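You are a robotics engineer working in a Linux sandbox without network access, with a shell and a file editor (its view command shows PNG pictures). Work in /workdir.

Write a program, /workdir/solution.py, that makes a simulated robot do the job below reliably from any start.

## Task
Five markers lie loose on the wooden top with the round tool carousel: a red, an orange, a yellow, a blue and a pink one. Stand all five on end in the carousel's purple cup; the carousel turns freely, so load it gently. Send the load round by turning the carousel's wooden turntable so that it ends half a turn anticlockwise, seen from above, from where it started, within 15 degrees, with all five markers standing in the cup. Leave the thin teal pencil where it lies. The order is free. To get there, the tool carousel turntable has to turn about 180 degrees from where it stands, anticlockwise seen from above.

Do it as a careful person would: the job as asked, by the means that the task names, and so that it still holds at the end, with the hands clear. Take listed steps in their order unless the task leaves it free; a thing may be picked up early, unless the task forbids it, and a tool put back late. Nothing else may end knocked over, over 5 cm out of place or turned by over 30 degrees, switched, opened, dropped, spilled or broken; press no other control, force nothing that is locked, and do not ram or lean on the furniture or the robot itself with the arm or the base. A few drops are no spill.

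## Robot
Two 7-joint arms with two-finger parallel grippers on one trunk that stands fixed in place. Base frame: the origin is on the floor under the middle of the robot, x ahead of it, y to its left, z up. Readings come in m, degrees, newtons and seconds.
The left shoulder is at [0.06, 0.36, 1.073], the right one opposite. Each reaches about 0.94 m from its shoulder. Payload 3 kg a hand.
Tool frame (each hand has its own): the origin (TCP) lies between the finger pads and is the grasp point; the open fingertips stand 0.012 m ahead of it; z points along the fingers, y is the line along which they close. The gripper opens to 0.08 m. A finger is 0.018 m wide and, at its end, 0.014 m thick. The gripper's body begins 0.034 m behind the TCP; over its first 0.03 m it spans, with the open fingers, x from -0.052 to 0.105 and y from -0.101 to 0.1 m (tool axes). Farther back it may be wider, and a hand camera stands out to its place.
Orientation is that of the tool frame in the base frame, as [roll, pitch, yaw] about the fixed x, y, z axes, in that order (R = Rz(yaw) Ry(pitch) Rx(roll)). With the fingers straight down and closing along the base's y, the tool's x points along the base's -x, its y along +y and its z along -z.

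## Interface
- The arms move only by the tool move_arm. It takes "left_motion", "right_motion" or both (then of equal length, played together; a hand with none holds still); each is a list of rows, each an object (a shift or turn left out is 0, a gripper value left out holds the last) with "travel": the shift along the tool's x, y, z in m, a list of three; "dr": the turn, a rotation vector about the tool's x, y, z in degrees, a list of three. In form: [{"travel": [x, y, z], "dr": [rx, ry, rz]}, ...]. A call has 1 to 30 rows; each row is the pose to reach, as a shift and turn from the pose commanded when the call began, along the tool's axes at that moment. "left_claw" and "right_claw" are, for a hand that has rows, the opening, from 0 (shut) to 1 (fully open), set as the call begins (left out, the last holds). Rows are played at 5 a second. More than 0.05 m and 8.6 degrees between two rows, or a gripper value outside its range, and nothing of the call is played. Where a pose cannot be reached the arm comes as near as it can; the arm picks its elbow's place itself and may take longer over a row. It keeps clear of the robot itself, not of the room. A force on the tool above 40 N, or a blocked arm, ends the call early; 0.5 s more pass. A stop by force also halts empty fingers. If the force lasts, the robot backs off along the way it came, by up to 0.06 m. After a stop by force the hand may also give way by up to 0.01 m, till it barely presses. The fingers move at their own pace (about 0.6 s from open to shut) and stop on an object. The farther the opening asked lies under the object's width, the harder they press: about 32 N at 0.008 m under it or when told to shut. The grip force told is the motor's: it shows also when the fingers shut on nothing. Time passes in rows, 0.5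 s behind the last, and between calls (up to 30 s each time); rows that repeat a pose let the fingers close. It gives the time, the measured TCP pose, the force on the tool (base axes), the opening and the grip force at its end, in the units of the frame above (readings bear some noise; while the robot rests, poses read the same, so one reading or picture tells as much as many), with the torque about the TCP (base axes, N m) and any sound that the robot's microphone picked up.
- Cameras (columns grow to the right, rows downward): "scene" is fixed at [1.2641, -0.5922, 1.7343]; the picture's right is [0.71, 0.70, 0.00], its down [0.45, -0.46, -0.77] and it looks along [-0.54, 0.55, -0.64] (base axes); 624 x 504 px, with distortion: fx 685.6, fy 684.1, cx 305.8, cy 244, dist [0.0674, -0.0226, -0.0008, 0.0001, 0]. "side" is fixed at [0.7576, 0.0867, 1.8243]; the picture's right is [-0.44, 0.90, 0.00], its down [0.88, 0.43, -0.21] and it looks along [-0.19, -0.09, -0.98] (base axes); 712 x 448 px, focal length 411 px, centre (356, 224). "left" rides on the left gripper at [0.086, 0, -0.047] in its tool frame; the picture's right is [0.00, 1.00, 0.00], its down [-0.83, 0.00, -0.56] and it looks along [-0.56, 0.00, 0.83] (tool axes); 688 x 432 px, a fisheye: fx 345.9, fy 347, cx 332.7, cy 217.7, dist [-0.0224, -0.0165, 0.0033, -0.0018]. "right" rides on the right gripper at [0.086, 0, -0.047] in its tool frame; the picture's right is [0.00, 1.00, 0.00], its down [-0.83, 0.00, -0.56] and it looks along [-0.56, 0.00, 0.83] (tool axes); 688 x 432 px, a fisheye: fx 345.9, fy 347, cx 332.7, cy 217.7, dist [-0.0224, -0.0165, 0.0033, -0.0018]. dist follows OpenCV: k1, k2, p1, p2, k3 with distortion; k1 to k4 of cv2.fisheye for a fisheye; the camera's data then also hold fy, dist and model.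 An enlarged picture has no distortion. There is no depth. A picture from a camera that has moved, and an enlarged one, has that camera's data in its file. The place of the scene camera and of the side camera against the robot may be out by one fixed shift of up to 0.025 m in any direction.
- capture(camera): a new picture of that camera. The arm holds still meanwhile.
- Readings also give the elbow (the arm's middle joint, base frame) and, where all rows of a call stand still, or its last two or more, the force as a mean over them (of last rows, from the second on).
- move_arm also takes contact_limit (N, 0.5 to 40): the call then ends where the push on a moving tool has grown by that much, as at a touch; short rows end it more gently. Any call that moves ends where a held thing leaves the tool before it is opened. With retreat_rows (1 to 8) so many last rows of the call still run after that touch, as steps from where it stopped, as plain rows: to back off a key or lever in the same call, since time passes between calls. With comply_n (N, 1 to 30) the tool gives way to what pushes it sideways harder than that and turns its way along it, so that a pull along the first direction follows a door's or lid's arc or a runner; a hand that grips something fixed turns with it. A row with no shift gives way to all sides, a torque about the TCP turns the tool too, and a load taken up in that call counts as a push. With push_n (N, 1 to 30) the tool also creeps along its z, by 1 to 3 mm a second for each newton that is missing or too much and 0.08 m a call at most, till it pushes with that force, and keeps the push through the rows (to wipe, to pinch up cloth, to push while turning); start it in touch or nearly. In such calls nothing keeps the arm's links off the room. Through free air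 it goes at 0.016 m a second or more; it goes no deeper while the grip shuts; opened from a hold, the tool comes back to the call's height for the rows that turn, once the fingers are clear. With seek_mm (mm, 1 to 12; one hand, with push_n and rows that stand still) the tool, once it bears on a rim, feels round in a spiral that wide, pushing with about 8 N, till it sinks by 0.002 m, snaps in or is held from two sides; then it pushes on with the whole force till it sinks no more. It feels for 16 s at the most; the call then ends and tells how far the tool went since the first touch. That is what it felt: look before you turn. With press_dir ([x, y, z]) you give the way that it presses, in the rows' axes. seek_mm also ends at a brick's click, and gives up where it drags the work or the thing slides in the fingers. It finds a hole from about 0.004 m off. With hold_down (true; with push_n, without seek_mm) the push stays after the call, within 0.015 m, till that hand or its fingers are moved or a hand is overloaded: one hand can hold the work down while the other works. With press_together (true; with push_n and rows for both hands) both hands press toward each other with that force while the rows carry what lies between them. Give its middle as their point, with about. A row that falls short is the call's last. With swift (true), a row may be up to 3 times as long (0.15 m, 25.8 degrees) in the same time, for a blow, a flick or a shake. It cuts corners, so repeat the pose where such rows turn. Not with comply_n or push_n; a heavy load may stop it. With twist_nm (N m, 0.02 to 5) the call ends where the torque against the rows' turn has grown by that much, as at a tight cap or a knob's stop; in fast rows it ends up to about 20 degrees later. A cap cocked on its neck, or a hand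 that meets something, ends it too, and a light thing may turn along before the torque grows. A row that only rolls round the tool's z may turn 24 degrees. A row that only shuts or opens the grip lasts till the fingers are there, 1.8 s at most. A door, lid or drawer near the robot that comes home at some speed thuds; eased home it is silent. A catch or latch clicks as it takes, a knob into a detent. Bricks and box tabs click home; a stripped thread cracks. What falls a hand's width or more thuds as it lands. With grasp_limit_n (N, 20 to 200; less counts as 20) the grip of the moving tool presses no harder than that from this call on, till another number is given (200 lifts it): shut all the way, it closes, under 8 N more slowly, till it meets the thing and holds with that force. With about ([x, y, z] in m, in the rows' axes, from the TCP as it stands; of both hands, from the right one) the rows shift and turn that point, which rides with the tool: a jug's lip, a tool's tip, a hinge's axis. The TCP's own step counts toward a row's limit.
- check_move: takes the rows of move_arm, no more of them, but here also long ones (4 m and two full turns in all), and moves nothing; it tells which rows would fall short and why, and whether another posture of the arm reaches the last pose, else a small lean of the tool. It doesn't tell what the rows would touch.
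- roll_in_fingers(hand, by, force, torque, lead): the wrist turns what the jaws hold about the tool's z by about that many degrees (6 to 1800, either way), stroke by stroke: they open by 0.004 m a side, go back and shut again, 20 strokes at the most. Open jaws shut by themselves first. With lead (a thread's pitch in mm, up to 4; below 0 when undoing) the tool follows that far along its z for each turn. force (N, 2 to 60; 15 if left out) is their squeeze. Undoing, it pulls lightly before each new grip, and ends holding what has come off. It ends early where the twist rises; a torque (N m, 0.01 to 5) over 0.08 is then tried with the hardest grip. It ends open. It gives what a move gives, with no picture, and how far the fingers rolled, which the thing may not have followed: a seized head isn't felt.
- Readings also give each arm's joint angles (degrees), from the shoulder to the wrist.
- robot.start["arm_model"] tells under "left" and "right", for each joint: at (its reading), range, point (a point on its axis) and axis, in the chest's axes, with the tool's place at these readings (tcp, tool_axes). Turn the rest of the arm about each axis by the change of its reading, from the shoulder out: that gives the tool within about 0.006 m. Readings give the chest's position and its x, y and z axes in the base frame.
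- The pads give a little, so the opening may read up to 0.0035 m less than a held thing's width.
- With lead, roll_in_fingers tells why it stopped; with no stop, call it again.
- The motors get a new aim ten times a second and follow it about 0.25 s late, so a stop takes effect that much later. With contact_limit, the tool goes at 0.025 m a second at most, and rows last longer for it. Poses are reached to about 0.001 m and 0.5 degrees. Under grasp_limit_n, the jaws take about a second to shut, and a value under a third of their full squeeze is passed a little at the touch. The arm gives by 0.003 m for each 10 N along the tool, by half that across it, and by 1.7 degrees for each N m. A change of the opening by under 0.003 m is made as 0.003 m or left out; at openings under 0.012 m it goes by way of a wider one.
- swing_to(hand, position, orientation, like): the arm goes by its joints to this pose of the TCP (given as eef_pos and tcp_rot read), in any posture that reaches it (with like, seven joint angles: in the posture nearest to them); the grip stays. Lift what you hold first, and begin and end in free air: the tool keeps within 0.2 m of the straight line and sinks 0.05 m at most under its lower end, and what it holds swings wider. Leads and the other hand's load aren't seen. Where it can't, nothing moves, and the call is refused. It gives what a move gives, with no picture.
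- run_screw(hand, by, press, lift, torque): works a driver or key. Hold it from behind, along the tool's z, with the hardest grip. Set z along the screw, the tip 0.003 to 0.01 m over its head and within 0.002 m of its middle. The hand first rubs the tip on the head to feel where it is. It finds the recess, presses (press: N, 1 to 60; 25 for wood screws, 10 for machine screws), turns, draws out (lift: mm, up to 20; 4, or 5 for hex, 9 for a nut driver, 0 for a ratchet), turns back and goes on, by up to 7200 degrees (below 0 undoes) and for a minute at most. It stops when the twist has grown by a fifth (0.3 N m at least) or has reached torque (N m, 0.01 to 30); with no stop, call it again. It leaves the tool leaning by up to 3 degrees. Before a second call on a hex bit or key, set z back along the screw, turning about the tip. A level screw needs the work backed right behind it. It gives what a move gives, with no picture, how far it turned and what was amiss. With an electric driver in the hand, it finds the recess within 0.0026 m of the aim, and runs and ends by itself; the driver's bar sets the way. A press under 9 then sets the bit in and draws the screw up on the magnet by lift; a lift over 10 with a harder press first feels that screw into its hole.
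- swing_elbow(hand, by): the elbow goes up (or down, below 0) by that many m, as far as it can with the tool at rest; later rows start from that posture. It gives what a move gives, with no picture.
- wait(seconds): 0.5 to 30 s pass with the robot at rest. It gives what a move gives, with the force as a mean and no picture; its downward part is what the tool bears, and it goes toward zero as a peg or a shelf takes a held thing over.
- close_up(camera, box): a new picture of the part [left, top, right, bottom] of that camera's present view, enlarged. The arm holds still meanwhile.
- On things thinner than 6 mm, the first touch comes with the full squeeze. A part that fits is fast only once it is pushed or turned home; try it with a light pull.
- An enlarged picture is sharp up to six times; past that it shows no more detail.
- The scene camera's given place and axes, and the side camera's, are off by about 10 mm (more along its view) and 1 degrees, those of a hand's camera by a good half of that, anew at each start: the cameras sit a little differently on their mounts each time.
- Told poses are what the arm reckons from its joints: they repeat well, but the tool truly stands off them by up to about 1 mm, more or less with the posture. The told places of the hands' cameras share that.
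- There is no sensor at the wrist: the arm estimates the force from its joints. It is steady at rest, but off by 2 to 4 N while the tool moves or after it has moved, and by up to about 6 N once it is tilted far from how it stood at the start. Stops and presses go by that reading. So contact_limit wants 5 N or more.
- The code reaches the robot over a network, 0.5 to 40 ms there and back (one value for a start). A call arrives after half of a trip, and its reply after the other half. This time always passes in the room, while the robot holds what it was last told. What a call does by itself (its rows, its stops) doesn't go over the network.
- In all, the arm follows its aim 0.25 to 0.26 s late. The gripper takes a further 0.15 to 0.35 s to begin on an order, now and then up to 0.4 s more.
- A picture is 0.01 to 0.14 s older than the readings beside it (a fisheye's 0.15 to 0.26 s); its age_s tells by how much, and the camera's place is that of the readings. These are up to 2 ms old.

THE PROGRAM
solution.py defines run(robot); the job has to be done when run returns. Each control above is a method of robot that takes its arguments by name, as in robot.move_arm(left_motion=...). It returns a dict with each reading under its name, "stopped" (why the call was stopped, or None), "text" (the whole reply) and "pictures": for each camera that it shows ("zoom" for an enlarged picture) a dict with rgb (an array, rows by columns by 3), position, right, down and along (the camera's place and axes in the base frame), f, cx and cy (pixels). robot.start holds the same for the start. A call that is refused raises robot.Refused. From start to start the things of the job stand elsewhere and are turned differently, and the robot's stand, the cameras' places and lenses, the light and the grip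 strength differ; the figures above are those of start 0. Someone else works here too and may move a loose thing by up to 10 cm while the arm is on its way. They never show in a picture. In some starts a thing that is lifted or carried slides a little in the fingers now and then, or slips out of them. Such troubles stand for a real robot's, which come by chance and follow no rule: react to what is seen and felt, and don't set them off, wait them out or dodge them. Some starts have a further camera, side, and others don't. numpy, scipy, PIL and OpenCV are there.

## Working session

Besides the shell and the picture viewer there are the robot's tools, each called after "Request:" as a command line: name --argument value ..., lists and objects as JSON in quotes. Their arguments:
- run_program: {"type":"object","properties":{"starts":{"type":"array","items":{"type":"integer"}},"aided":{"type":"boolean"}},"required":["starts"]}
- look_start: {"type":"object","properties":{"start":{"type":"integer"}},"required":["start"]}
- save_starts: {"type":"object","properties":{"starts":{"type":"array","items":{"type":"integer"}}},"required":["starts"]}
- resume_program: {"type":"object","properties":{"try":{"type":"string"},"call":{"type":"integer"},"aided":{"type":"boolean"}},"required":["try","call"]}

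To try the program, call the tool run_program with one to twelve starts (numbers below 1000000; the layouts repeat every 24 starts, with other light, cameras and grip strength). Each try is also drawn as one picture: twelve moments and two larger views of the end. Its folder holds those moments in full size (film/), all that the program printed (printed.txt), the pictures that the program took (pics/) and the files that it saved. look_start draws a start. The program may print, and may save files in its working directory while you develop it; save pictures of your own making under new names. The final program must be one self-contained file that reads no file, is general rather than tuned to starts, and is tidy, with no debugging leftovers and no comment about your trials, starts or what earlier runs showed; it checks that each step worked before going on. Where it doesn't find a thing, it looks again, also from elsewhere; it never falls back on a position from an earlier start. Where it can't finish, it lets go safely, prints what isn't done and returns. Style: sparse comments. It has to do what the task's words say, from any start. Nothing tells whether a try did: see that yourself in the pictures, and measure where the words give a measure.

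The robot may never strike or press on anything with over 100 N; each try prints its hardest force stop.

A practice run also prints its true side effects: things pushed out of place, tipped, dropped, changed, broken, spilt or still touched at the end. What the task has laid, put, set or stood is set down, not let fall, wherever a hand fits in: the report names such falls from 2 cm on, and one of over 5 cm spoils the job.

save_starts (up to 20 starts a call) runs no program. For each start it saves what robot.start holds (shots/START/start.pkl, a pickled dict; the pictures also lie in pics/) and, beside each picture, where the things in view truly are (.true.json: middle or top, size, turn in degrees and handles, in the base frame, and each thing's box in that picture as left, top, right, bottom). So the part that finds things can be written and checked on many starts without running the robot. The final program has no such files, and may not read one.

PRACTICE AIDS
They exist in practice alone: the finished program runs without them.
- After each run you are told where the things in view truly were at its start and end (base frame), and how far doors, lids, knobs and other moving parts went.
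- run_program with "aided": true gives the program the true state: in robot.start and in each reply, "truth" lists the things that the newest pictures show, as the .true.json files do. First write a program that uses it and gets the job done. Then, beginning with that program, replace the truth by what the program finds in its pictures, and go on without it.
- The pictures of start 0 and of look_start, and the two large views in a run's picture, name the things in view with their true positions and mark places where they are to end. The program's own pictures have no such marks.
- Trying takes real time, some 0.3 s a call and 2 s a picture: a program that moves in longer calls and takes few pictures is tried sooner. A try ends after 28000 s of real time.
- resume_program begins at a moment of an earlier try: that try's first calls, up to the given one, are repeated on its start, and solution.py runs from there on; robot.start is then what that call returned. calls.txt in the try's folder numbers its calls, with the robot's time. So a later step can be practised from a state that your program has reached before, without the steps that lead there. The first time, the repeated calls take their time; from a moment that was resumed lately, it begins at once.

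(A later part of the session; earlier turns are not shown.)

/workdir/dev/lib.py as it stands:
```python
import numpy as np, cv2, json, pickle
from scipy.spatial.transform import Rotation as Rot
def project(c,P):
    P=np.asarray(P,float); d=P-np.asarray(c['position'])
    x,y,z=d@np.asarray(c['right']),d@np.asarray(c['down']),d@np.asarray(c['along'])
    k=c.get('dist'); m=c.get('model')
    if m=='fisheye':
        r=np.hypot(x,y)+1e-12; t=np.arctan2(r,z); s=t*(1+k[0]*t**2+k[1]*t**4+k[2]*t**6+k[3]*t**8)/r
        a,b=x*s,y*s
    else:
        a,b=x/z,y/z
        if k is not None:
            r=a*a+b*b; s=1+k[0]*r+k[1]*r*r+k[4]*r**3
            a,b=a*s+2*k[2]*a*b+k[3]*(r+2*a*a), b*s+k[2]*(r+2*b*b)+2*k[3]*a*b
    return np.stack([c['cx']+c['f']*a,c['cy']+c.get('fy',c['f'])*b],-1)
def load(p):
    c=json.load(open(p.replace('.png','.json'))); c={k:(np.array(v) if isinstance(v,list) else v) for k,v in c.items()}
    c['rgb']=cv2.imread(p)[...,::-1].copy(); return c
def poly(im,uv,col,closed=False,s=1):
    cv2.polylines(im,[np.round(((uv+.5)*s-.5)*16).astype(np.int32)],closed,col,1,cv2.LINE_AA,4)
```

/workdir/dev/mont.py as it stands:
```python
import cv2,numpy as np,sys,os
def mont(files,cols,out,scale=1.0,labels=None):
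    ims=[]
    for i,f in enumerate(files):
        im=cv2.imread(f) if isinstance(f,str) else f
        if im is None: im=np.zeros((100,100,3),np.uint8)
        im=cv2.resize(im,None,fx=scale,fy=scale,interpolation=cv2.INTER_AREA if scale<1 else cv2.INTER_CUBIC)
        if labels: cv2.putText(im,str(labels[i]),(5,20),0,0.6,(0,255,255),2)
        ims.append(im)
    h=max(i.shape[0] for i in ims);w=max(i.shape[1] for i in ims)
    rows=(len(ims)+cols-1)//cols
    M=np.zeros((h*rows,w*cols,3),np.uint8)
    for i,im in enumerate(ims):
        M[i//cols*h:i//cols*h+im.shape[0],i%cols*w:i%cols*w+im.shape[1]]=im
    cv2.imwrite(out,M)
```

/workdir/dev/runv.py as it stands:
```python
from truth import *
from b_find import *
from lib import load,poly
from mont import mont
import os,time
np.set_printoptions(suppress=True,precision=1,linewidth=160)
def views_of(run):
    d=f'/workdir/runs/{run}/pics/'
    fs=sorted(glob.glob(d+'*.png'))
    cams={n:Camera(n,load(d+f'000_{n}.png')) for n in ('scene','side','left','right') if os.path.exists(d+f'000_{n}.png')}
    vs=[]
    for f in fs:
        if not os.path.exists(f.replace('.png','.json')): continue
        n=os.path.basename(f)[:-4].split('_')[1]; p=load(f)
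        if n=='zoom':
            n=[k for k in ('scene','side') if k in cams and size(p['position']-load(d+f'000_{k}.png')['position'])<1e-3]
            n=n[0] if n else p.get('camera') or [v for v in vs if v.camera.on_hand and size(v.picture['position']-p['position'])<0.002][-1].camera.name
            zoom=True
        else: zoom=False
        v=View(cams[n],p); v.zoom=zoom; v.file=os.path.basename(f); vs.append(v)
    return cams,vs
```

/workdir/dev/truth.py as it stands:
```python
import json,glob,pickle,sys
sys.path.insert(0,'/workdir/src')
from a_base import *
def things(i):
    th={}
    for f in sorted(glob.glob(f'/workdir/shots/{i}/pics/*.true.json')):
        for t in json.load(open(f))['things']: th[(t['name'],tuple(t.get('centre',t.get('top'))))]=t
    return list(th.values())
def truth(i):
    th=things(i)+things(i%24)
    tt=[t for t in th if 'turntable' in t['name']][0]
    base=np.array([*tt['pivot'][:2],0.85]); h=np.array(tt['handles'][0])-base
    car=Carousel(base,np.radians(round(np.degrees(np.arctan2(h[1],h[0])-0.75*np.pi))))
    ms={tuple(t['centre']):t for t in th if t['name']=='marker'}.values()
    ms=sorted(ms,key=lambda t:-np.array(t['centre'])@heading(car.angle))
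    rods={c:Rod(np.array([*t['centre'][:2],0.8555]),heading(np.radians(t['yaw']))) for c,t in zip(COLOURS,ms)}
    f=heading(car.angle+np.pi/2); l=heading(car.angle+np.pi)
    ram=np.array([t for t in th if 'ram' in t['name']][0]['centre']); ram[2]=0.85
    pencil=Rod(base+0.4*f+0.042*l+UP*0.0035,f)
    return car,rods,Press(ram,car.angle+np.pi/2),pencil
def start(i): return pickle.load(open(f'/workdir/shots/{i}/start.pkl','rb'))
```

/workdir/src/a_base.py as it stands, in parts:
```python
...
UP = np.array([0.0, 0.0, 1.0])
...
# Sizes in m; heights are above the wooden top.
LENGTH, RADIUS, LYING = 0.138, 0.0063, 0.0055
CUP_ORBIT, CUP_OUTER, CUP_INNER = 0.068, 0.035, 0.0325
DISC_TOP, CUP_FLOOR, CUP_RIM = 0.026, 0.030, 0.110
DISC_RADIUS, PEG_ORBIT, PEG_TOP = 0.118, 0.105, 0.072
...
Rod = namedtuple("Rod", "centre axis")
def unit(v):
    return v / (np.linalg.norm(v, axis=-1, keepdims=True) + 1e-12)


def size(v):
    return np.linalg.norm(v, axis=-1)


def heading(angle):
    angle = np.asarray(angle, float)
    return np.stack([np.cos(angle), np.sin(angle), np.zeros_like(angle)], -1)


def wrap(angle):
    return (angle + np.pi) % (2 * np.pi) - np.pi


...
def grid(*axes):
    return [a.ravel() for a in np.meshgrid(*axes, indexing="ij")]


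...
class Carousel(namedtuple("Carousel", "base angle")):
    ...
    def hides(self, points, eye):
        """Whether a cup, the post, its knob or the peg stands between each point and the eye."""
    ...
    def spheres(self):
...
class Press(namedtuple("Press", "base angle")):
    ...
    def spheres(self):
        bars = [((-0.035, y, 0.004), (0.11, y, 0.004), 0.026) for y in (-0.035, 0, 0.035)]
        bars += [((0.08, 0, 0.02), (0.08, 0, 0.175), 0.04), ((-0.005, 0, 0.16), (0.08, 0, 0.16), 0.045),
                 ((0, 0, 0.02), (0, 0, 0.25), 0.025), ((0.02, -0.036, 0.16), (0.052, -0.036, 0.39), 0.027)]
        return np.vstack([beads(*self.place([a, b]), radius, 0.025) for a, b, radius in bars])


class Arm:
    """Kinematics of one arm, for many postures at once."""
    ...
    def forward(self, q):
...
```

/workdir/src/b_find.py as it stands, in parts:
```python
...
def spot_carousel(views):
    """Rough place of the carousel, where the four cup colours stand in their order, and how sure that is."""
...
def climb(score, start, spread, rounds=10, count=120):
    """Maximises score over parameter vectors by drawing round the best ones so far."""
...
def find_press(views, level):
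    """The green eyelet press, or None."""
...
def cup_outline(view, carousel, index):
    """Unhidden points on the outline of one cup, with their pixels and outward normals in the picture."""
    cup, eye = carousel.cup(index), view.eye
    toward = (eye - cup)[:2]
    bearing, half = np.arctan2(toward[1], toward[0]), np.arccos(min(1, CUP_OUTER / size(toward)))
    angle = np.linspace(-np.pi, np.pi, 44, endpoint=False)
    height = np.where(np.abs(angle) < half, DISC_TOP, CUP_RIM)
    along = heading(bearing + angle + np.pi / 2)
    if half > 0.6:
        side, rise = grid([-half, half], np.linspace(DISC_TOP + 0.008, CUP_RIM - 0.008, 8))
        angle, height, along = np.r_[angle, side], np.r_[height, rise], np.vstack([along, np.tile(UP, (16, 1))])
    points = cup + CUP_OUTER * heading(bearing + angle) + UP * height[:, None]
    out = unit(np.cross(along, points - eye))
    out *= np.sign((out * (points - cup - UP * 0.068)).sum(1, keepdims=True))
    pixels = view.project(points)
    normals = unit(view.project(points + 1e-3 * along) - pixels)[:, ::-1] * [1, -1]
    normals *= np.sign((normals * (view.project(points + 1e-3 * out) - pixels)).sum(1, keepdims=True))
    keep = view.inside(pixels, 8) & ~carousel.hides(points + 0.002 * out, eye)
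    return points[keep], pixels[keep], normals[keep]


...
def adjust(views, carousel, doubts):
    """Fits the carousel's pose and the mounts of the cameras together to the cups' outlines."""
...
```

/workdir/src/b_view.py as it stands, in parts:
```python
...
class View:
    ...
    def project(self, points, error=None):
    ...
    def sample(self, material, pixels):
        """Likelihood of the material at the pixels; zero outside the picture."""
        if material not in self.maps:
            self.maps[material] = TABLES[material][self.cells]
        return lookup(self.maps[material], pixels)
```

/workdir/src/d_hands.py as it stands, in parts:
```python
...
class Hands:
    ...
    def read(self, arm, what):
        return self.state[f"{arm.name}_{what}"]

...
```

```bash
cd /workdir && export OMP_NUM_THREADS=1 OPENBLAS_NUM_THREADS=1 && python3 - <<'EOF'
p='src/a_base.py'; s=open(p).read()
s=s.replace("CUP_ORBIT, CUP_OUTER, CUP_INNER = 0.068, 0.035, 0.0325","CUP_ORBIT, CUP_OUTER, CUP_INNER, CUP_TAPER = 0.068, 0.0356, 0.0328, 0.0016")
s=s.replace("DISC_TOP, CUP_FLOOR, CUP_RIM = 0.026, 0.030, 0.110","DISC_TOP, CUP_FLOOR, CUP_RIM = 0.026, 0.030, 0.1108")
open(p,'w').write(s)
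p='src/b_find.py'; s=open(p).read()
s=s.replace("    points = cup + CUP_OUTER * heading(bearing + angle) + UP * height[:, None]\n",
"""    radius = np.interp(height, [DISC_TOP, CUP_RIM], [CUP_OUTER - CUP_TAPER, CUP_OUTER])
    points = cup + radius[:, None] * heading(bearing + angle) + UP * height[:, None]
""").replace("points + 0.002 * out, eye","points + 0.003 * out, eye")
s+='''

class Sighting:
    """Judges where a marker or the pencil lies by a set of views."""

    def __init__(self, views, colour, carousel):
        self.views, self.colour, self.carousel = views, colour, carousel
        self.length, self.radius = (PENCIL_LENGTH, PENCIL_RADIUS) if colour == "pencil" else (LENGTH, RADIUS - 0.0004)

    def evidence(self, view, rods, count):
        """For each rod: a score, and the shares of it that show its colour and that show what lies behind."""
        centre, axis, eye = rods.centre[:, None], rods.axis[:, None], view.eye
        sine = size(np.cross(axis, unit(centre + axis * [[-self.length / 2], [self.length / 2]] - eye))).clip(0.15, 1)
        reach = self.length / 2 + 0.8 * self.radius * np.sqrt(1 - sine ** 2) / sine
        share, beyond = (np.arange(count) + 0.5) / count, np.array([0.4, 1.2, 2.2, 3.5, 5.0]) * self.length / count / 2
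        along = np.c_[reach[:, 1:] * share - reach[:, :1] * (1 - share),
                      -reach[:, :1] - beyond / sine[:, :1], reach[:, 1:] + beyond / sine[:, 1:]]
        points = centre + along[..., None] * axis
        across = np.cross(axis, unit(points - eye))
        weight = ~self.carousel.hides(points, eye)
        step = self.radius * unit(across)
        on = view.project(points + np.resize([0.7, -0.25, 0.25, -0.7], count + 10)[:, None] * step)
        off = view.project((points + np.resize([-1.35, 1.35, -1.8, 1.35, -1.35, 1.8], count + 10)[:, None] * step))
        colour, behind = weight * view.sample(self.colour, on), weight * view.sample("backdrop", on)
        value = colour - 0.5 * behind - 0.8 * weight * view.sample(self.colour, off)
        value[:, count:] = -0.5 * colour[:, count:]
        return (value * size(across) ** 0.5).sum(1) / count, colour[:, :count].mean(1), behind[:, :count].mean(1)

    def score(self, rods, count=64):
        return sum(self.evidence(view, rods, count)[0] for view in self.views)

    def shares(self, rod):
        """Per view, how much of the rod shows its colour and how much shows what lies behind it."""
        rods = Rod(rod.centre[None], rod.axis[None])
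        return np.array([self.evidence(view, rods, 64)[1:] for view in self.views])[..., 0].T

    def fit(self, make, start, spread, penalty=lambda p: 0.0):
        best = climb(lambda p: self.score(make(p)) - penalty(p), start, np.array(spread))[0]
        return Rod(*(a[0] for a in make(best[None])))

    def lying(self, guesses, spread=0.006):
        """The best place flat on the wooden top near the guesses."""
        height = self.carousel.base[2] + self.radius - 0.0004
        centre, axis = np.atleast_2d(guesses.centre), np.atleast_2d(guesses.axis)
        return self.fit(lambda p: Rod(np.c_[p[:, :2], np.full(len(p), height)], heading(p[:, 2])),
                        np.c_[centre[:, :2], np.arctan2(axis[:, 1], axis[:, 0])], [spread, spread, 12 * spread])

    def free(self, guesses, spread=0.005):
        """The best place in any attitude near the guesses."""
        return self.fit(lambda p: Rod(p[:, :3], unit(p[:, 3:])), np.hstack(guesses), [spread] * 3 + [12 * spread] * 3)

    def guesses(self, reach, heights, step):
        """Rods through thin patches of the colour within reach of the carousel, or None."""
        axes = [np.arange(-reach, reach, step)] * 2 + [heights]
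        points = self.carousel.base + np.stack(grid(*axes), -1)
        value = sum(view.sample(self.colour, view.project(points)) for view in self.views)
        some = np.nonzero(value > 0.3)[0]
        value[some] = sum(view.sample(self.colour, view.project(points[some]))
                          * ~self.carousel.hides(points[some], view.eye) for view in self.views)
        value = value - 1.5 * ndimage.uniform_filter(value.reshape([len(a) for a in axes]), (9, 9, 1)).ravel()
        points = points[np.argsort(-value)[:min(500, (value > 0.2).sum())]]
        if len(points) < 8:
            return None
        rng = np.random.default_rng(2)
        a, b = points[rng.integers(len(points), size=(2, 12000))]
        keep = np.nonzero((size(b - a) > 0.02) & (size(b - a) < self.length))[0][:2500]
        a, b = a[keep], b[keep]
        slack = (self.length - size(b - a)) * rng.uniform(-0.5, 0.5, len(a))
        rods = Rod((a + b) / 2 + slack[:, None] * unit(b - a), unit(b - a))
        if not len(a):
            return None
        best = np.argsort(-self.score(rods, 16))[:6]
        return Rod(rods.centre[best], rods.axis[best])
'''
open(p,'w').write(s)
p='src/a_base.py'; s=open(p).read()
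s=s.replace("LENGTH, RADIUS, LYING = 0.138, 0.0063, 0.0055\n","LENGTH, RADIUS, LYING = 0.138, 0.0063, 0.0055\nPENCIL_LENGTH, PENCIL_RADIUS = 0.14, 0.0038\n")
open(p,'w').write(s)
EOF
cat > dev/t_rods.py <<'EOF'
from runv import *
for run,i in (('007_start2',2),('007_start11',11),('007_start33',33)):
    cams,vs=views_of(run); car,rods,press,pencil=truth(i); rods['pencil']=pencil
    vs=[v for v in vs if not v.zoom]
    c,s=spot_carousel(vs[:8]); c=adjust(vs[:8],c,[0.045,0.02,0.008]); print(run,(c.base-car.base)*1000)
    t=time.time(); p=find_press(vs[:8],c.base[2]); print('  press',(p.base-press.base)*1000,np.degrees(wrap(p.angle-press.angle)))
    c=adjust(vs,c,[0.012,0.004,0.002]); print('  ',(c.base-car.base)*1000,np.degrees(wrap(c.angle-car.angle)))
    p=find_press(vs,c.base[2]); print('  press',(p.base-press.base)*1000,np.degrees(wrap(p.angle-press.angle)))
    for sel,name in ((vs[4:8],'post'),([v for v in vs if v.camera.on_hand],'hands'),(vs[4:5],'scene')):
      for col,r in rods.items():
        t=time.time(); S=Sighting(sel,col,c); g=S.guesses(0.62,[LYING],0.004)
        if g is None: print(name,col,'none'); continue
        f=S.lying(g); d=f.centre-r.centre
        print('   ',name,col,f'along {1000*d@r.axis:.1f} across {1000*d@np.cross(UP,r.axis):.1f} yaw {np.degrees(np.arcsin(np.cross(r.axis,f.axis)[2])):.1f}',*(S.shares(f)[:,:6]*100).astype(int),f'{time.time()-t:.1f}s')
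EOF
cd dev && python3 t_rods.py
```

```text
007_start2 [ 4.5  1.9 -1.5]
press 0.5956460142213926
  press [17.6  1.9 -1.5] -4.839267359500061
   [ 0.3 -0.4 -0.6] -0.05881486437231171
press 0.6773338888745813
  press [ 9.9  1.2 -0.6] -5.424517433454711
    post red along -1.5 across 2.0 yaw -0.3 [59 44 33 65] [23 38 43 16] 0.4s
    post orange along -0.8 across 0.7 yaw 0.5 [56 51 48 61] [25 38 40 23] 0.4s
    post yellow along -3.5 across 1.2 yaw -0.7 [44 38 39 51] [39 53 52 33] 0.4s
    post blue along -1.9 across 3.2 yaw 0.7 [54 41 40 63] [24 27 30 14] 0.6s
    post pink along 2.3 across 2.0 yaw 0.5 [80 55 66 66] [1 5 3 5] 0.4s
    post pencil along 9.2 across -1.2 yaw 0.1 [58  0  0 56] [32 82 86 29] 0.6s
    hands red along -2.7 across 0.6 yaw 0.7 [33 59 48 32 51  5] [27 24 36 43 13  8] 1.1s
    hands orange along 1.1 across 0.0 yaw 0.9 [45 59 50 49 23  0] [25 26 38 38 37  0] 1.1s
    hands yellow along -0.1 across -0.2 yaw 0.3 [45 55 39 38 30 19] [44 32 52 52 36 21] 1.3s
    hands blue along -3.5 across 0.6 yaw -0.7 [49 58 43 40 69 35] [27 21 31 34 11 15] 1.2s
    hands pink along 1.4 across 0.7 yaw 0.2 [73 67 56 74  4  8] [2 9 6 2 0 6] 0.9s
    hands pencil along 18.4 across -1.4 yaw 1.9 [34  7  0  0  0 48] [54 23 82 86  0 37] 1.2s
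    scene red along -4.3 across 3.5 yaw 0.6 [65] [16] 0.1s
    scene orange along -2.6 across 2.6 yaw 0.7 [63] [21] 0.1s
    scene yellow along -3.9 across 1.5 yaw -0.3 [45] [38] 0.1s
    scene blue along 0.8 across 2.9 yaw -1.0 [55] [22] 0.1s
    scene pink along 3.3 across 1.6 yaw -1.0 [79] [2] 0.1s
    scene pencil along 8.8 across -2.9 yaw 1.0 [73] [24] 0.1s
007_start11 [ 1.8 -4.2 -0.2]
press 0.6869148818408697
  press [-13.3 -12.1  -0.2] -6.521023776530441
   [-0.6  0.  -0.2] 0.16394948645795773
press 0.6708433923111486
  press [-11.   -9.1  -0.2] -3.5456195946227003
    post red along 4.8 across -1.0 yaw 0.2 [60 40 42 61] [21 47 39 21] 0.3s
    post orange along -1.8 across 1.4 yaw 0.5 [ 9 39 41 29] [71 48 49 55] 0.4s
    post yellow along 3.8 across -0.1 yaw -0.2 [50 47 23 62] [34 44 69 23] 0.4s
    post blue along 6.2 across 1.4 yaw 0.1 [35 38 11 58] [32 31 52 22] 0.5s
    post pink along -4.4 across 0.3 yaw 0.1 [77 61 44 76] [ 1  7 16  2] 0.3s
    post pencil along 8.8 across 1.6 yaw -0.3 [61 41  0 63] [33 46 78 32] 0.6s
    hands red along 1.8 across -0.9 yaw -0.5 [50 51 39 42  0  0] [25 33 49 40  0  0] 0.9s
    hands orange along -1.5 across 0.8 yaw -0.2 [31 50 41 41  0 27] [54 34 46 49  1  1] 1.1s
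    hands yellow along 3.1 across -0.2 yaw -0.1 [31 59 47 23 10 30] [55 26 45 68  8  6] 1.1s
    hands blue along 0.3 across -1.1 yaw 0.5 [38 56 39 11  0  0] [29 22 32 51  0  0] 1.5s
    hands pink along -0.8 across -0.1 yaw -0.0 [56 72 63 44 67 52] [20  1  4 14  3  0] 1.1s
    hands pencil along 13.8 across 0.1 yaw 0.8 [55 61 42  0  0  0] [32 14 53 81  0  0] 1.3s
    scene red along 8.7 across -0.8 yaw -1.0 [62] [20] 0.1s
    scene orange along -2.3 across 1.9 yaw -0.3 [9] [71] 0.1s
    scene yellow along 4.7 across -0.0 yaw -0.4 [50] [34] 0.1s
    scene blue along 8.5 across 5.1 yaw -0.3 [39] [35] 0.1s
    scene pink along -7.5 across 0.8 yaw -0.1 [78] [1] 0.1s
    scene pencil along 15.9 across 2.2 yaw -0.1 [62] [33] 0.1s
007_start33 [ 0.6  4.9 -2.3]
press 0.6525579184077166
  press [19.4 14.6 -2.3] -11.464413926474071
   [-0.1  0.5  0.5] -0.04810900539867405
press 0.6452767033003761
  press [13.7  8.9  0.5] -11.017925111356298
    post red along -1.6 across -0.4 yaw -0.5 [54 45 31 57] [29 39 54 25] 0.4s
    post orange along -1.2 across -0.4 yaw 0.3 [41 39 33 45] [43 48 54 37] 0.4s
    post yellow along 2.1 across 0.8 yaw 0.6 [44 33 19 60] [42 55 70 25] 0.4s
    post blue along -1.0 across -2.9 yaw -0.7 [45 26 36 55] [33 32 32 23] 0.6s
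    post pink along 1.5 across -2.1 yaw -0.5 [64 37 63 71] [2 6 9 4] 0.4s
    post pencil along 11.5 across 3.7 yaw -0.2 [69  0  0 62] [26 63 69 33] 0.6s
    hands red along 1.0 across -0.3 yaw -0.4 [51 60 43 31 42  0] [32 20 40 55 27  0] 1.2s
    hands orange along -0.7 across 0.0 yaw -0.1 [55 47 40 33 37 10] [29 35 47 54 30  7] 1.2s
    hands yellow along 0.2 across -0.1 yaw -1.0 [47 45 34 21 56  2] [36 36 54 68 27 14] 1.2s
    hands blue along 1.6 across 0.8 yaw -0.7 [58 49 26 37 44 60] [18 21 39 38 10  5] 1.5s
    hands pink along 0.6 across -0.1 yaw 0.8 [72 55 39 73  0  0] [ 1 17  6  3  0  0] 1.1s
    hands pencil along -385.5 across -616.2 yaw 7.0 [0 0 0 0 0 0] [ 0  0  0 14  1  0] 1.3s
    scene red along -0.6 across -2.1 yaw 0.5 [58] [23] 0.1s
    scene orange along -2.6 across -2.6 yaw -0.0 [50] [34] 0.1s
    scene yellow along -0.4 across 1.5 yaw -0.2 [45] [40] 0.1s
    scene blue along -1.6 across -3.5 yaw 1.3 [43] [28] 0.2s
    scene pink along 1.8 across -2.5 yaw -0.4 [65] [2] 0.1s
    scene pencil along 12.2 across 4.8 yaw 0.7 [71] [26] 0.2s
```

```bash
cd /workdir/dev && export OMP_NUM_THREADS=1 OPENBLAS_NUM_THREADS=1 && (python3 t_plan.py 0 1 2 3 4 5 6 7 8 9 10 11 > a.txt & python3 t_plan.py 12 13 14 15 16 17 18 19 20 21 22 23 > b.txt; wait; cat a.txt b.txt); cat ov.py
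```

```text
0 16s re:rB18 0.6/0.1 r1 [or:rA0 0.0/1.2 r3] or:rB45 0.1/0.4 r5 [bl:lB0 0.0/1.0 r5] bl:rB45 0.1/0.6 r2 [ye:lB12 0.4/0.6 r2] ye:rB45 0.1/1.1 r2 [pi:lA18 0.5/0.5 r1] pi:rB45 0.1/2.7 r3
1 10s or:rB18 0.9/0.1 r2 re:rB9 0.8/0.3 r1 ye:rB9 1.0/0.6 r5 [bl:rA0 0.2/0.4 r2] bl:rB45 0.1/1.1 r2 [pi:lB0 0.0/0.4 r1] pi:rB45 0.1/2.7 r2
2 5s re:rB9 0.9/0.1 r2 STUCK ['orange', 'yellow', 'blue', 'pink'] 167
3 5s re:rB36 0.4/0.0 r2 or:rB45 0.3/0.4 r2 STUCK ['yellow', 'blue', 'pink'] 151
4 17s re:rA9 0.8/0.1 r2 [or:rA0 0.0/1.6 r1] or:rB45 0.1/0.3 r3 [ye:rA18 0.4/0.7 r1] ye:rB45 0.1/0.7 r3 [bl:lB0 0.1/0.3 r1] bl:rB45 0.1/0.9 r2 [pi:lA12 0.2/0.4 r1] [pi:lA0 0.0/0.2 r1] [pi:lA0 0.0/0.2 r1] [pi:lA0 0.0/0.2 r1] [pi:lA0 0.0/0.2 r1]
5 11s re:rB18 0.7/0.1 r2 pi:rB27 0.9/0.4 r2 [bl:rA6 0.1/0.6 r1] bl:rB45 0.1/0.6 r3 [or:rA6 0.2/0.5 r1] or:rB45 0.1/1.1 r3 [ye:rB6 0.1/0.3 r1] ye:rB45 0.1/2.7 r2
6 10s re:rB27 0.4/0.1 r1 or:rB9 0.8/0.3 r1 pi:rA9 0.8/0.6 r3 [ye:rB6 0.1/0.9 r1] ye:rB45 0.1/1.1 r3 [bl:rA6 0.2/0.4 r2] bl:rB45 0.1/2.7 r2
7 10s pi:rB9 0.9/0.1 r3 bl:rB18 1.0/0.3 r3 [ye:lA6S 0.9/0.6 r1] ye:rB45 0.2/0.6 r3 [or:rB6 0.1/1.4 r1] or:rB45 0.1/1.1 r3 re:rB9 0.9/2.7 r3
8 5s or:rB45 0.1/0.1 r1 re:rB45 0.0/0.4 r1 ye:rB27 0.4/0.7 r5 bl:rA18 0.6/1.0 r5 pi:rA9 0.8/2.2 r5
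9 5s pi:rB27 0.4/0.1 r2 bl:rB27 0.5/0.4 r2 ye:rB36 0.7/0.6 r5 re:rB36 0.8/0.9 r2 or:rB36 0.2/2.5 r1
10 5s or:rB45 0.0/0.2 r1 re:rB45 0.0/0.5 r1 ye:rB45 0.0/0.6 r2 bl:rB36 0.2/1.0 r5 pi:rA18 0.8/2.3 r3
11 6s re:lB36 0.2/1.0 r2 ye:lB36 0.2/1.1 r2 or:lB45 0.1/1.5 r1 bl:lB36 0.5/2.6 r5 [pi:rA0 0.0/0.2 r1] pi:lB36 0.2/3.4 r3
12 7s re:rB45 0.0/0.1 r5 or:rB9 0.8/0.3 r1 ye:rB9 0.8/0.6 r2 pi:rA9 0.9/1.0 r5 [bl:rB12 0.1/0.3 r1] bl:rB45 0.0/2.7 r3
13 7s re:rB45 0.0/0.0 r3 or:rB18 0.6/0.3 r1 ye:rB9 0.8/0.6 r5 pi:rA9 0.9/1.0 r5 [bl:rA6 0.2/0.6 r2] bl:rB45 0.1/2.7 r2
14 12s re:rB36 0.2/0.1 r5 or:rB45 0.3/0.4 r2 [ye:rA0 0.1/0.3 r1] ye:rB45 0.1/0.6 r1 [bl:rA0 0.3/0.4 r1] bl:rB45 0.1/1.1 r3 [pi:lA0 0.1/0.4 r1] pi:rB45 0.1/2.7 r3
15 5s re:rB27 0.4/0.1 r1 ye:rB18 0.6/0.3 r1 or:rB9 0.8/0.6 r2 bl:rA0 1.0/1.0 r2 pi:rB0 1.0/2.7 r3
16 11s re:rA18 0.6/0.1 r2 pi:rB9 0.9/0.3 r5 [bl:rB0 0.1/0.8 r1] bl:rB45 0.0/0.6 r2 [or:rB12 0.2/0.3 r2] or:rB45 0.0/1.1 r3 [ye:rA6 0.3/0.3 r1] ye:rB45 0.1/2.7 r2
17 12s re:rB27 0.4/0.1 r1 or:rB9 1.0/0.3 r1 [ye:rB0 0.1/0.4 r1] ye:rB45 0.0/0.6 r5 [pi:rA18 0.3/0.5 r3] pi:rB45 0.0/1.1 r3 [bl:rB6 0.3/0.5 r2] bl:rB45 0.1/2.7 r2
18 6s re:rB36 0.3/0.1 r2 or:rB45 0.2/0.4 r3 pi:rB18 0.6/0.6 r2 ye:rB9 0.8/1.0 r1 [bl:rB6 0.1/0.3 r1] bl:rB45 0.1/2.7 r3
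19 10s or:rB9 0.9/0.1 r2 re:rB0 1.0/0.4 r1 [pi:rA0 0.1/2.0 r5] pi:rB45 0.1/0.6 r5 [bl:rB6 0.2/1.6 r2] bl:rB45 0.1/1.1 r3 [ye:rA6 0.4/0.3 r1] ye:rB45 0.1/2.7 r2
20 6s re:rB27 0.5/0.1 r2 or:rA18 0.6/0.3 r5 pi:rB18 0.7/0.6 r2 ye:rA9 0.9/1.0 r2 bl:rB9 0.9/2.7 r5
21 8s pi:rB45 0.0/0.1 r5 re:rA27 0.4/0.4 r1 bl:rB9 0.8/0.6 r1 [or:rB0 0.0/0.3 r2] or:rB45 0.0/1.1 r3 ye:rB18 0.6/2.7 r3
22 9s re:lB45 0.0/0.9 r2 bl:lB45 0.1/1.0 r2 ye:lB36 0.2/1.1 r3 or:lB36 0.2/2.1 r3 [pi:rA0 0.0/0.2 r2] pi:lB36 0.2/3.2 r3
23 5s or:rB45 0.1/0.2 r2 re:rB36 0.3/0.4 r3 bl:rB36 0.4/0.7 r2 ye:rB27 0.4/0.7 r1 pi:rB18 0.6/2.3 r1
from truth import *
import lib
from mont import mont
def box(lo,hi):
    c=np.array(list(itertools.product(*zip(lo,hi))))
    return [(c[i],c[j]) for i in range(8) for j in range(i) if (c[i]!=c[j]).sum()==1]
B=[([-0.04,-0.045,0],[0.12,0.045,0.012]),([0.06,-0.021,0.012],[0.105,0.021,0.19]),([-0.02,-0.021,0.125],[0.105,0.021,0.19]),([0,0,0],[0.001,0.001,0.25])]
st,log=pickle.load(open('../runs/004_start0/log.pkl','rb'))
ims=[]
for c,off in ((log[-2][2]['pictures']['zoom'],None),):
    im=c['rgb'][...,::-1].copy(); o=np.array([0.77,0.35,0.85])
    d=np.array([14.0,-30.7])*c['f']/2026.6
    for lo,hi in B:
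        for a,b in box(lo,hi): lib.poly(im,lib.project(c,o+np.array([a,b]))+d,(0,0,255))
    lib.poly(im,lib.project(c,np.array([[0.79,0.314,1.01],[0.816,0.314,1.2],[0.822,0.314,1.245]]))+d,(0,255,255))
    ims.append(im)
def drawarm(c,a,q,d):
    im=c['rgb'][...,::-1].copy()
    for s in a.spheres(np.radians([q]))[0]:
        u=lib.project(c,s[:3])+d; r=s[3]*c['f']/((s[:3]-c['position'])@c['along'])
        cv2.circle(im,tuple(np.round(u).astype(int)),int(r),(0,200,0),1,cv2.LINE_AA)
    return im
ims.append(drawarm(lib.load('../runs/003_start0/pics/020_scene.png'),Arm('right',st),[43.6, 51.1, -30.3, 69.6, 25.4, 65.7, -77.4],[4.7,-10]))
for i,cam in ((19,'scene'),(18,'scene'),(0,'side'),(6,'scene')):
    s=start(i); c=dict(s['pictures'][cam]); c['rgb']=drawarm(c,Arm('left',s),s['left_joint angles'],0)[...,::-1]
    ims.append(drawarm(c,Arm('right',s),s['right_joint angles'],0))
mont(ims,3,'m0.png',0.9)
```

```bash
cd /workdir/dev && export OMP_NUM_THREADS=1 OPENBLAS_NUM_THREADS=1 && python3 -c "
from truth import *
np.set_printoptions(suppress=True,precision=3,linewidth=160)
st=start(33); a=Arm('left',st); r=Arm('right',st)
for q in ([82,14,10,122,-56,100,10],[68.8,9.9,13.9,113,-47.1,100.1,-29.3],[75,6,9,121,-49,92,-9]):
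    q=np.radians([q]); R,P,pts,ax=a.forward(q); print(P,R[0][:,2],pts[0][[3,4]]); print(a.spheres(q)[0][:,:3].min(0))
print(np.degrees([a.low,a.high]))
"; grep -n "refused" -B3 -A3 ../runs/007_start33/calls.txt | cut -c1-400; grep -c . ../runs/007_start33/calls.txt; sed -n 30,36p ../runs/007_start33/calls.txt | cut -c1-300
```

```text
[[ 0.226 -0.075  1.013]] [ 0.82   0.491 -0.294] [[ 0.067  0.204  1.36 ]
 [ 0.048 -0.122  1.142]]
[ 0.003 -0.195  1.06 ]
[[ 0.28  -0.079  1.074]] [ 0.629  0.596 -0.499] [[ 0.09   0.229  1.371]
 [ 0.132 -0.137  1.233]]
[ 0.063 -0.225  1.154]
[[ 0.265 -0.074  1.053]] [ 0.697  0.498 -0.516] [[ 0.077  0.247  1.379]
 [ 0.112 -0.108  1.214]]
[ 0.047 -0.196  1.135]
[[-164.  -99. -164.    6. -164.  -33. -209.]
 [ 164.   99.  164.  174.  164.  179.  119.]]
44
30 35.5 s swing_to
31 37.8 s swing_to
32 39.0 s swing_to
33 39.3 s capture
34 39.3 s close_up
35 41.3 s swing_to
36 43.1 s swing_to
```

View /workdir/runs/007_start33/film.png

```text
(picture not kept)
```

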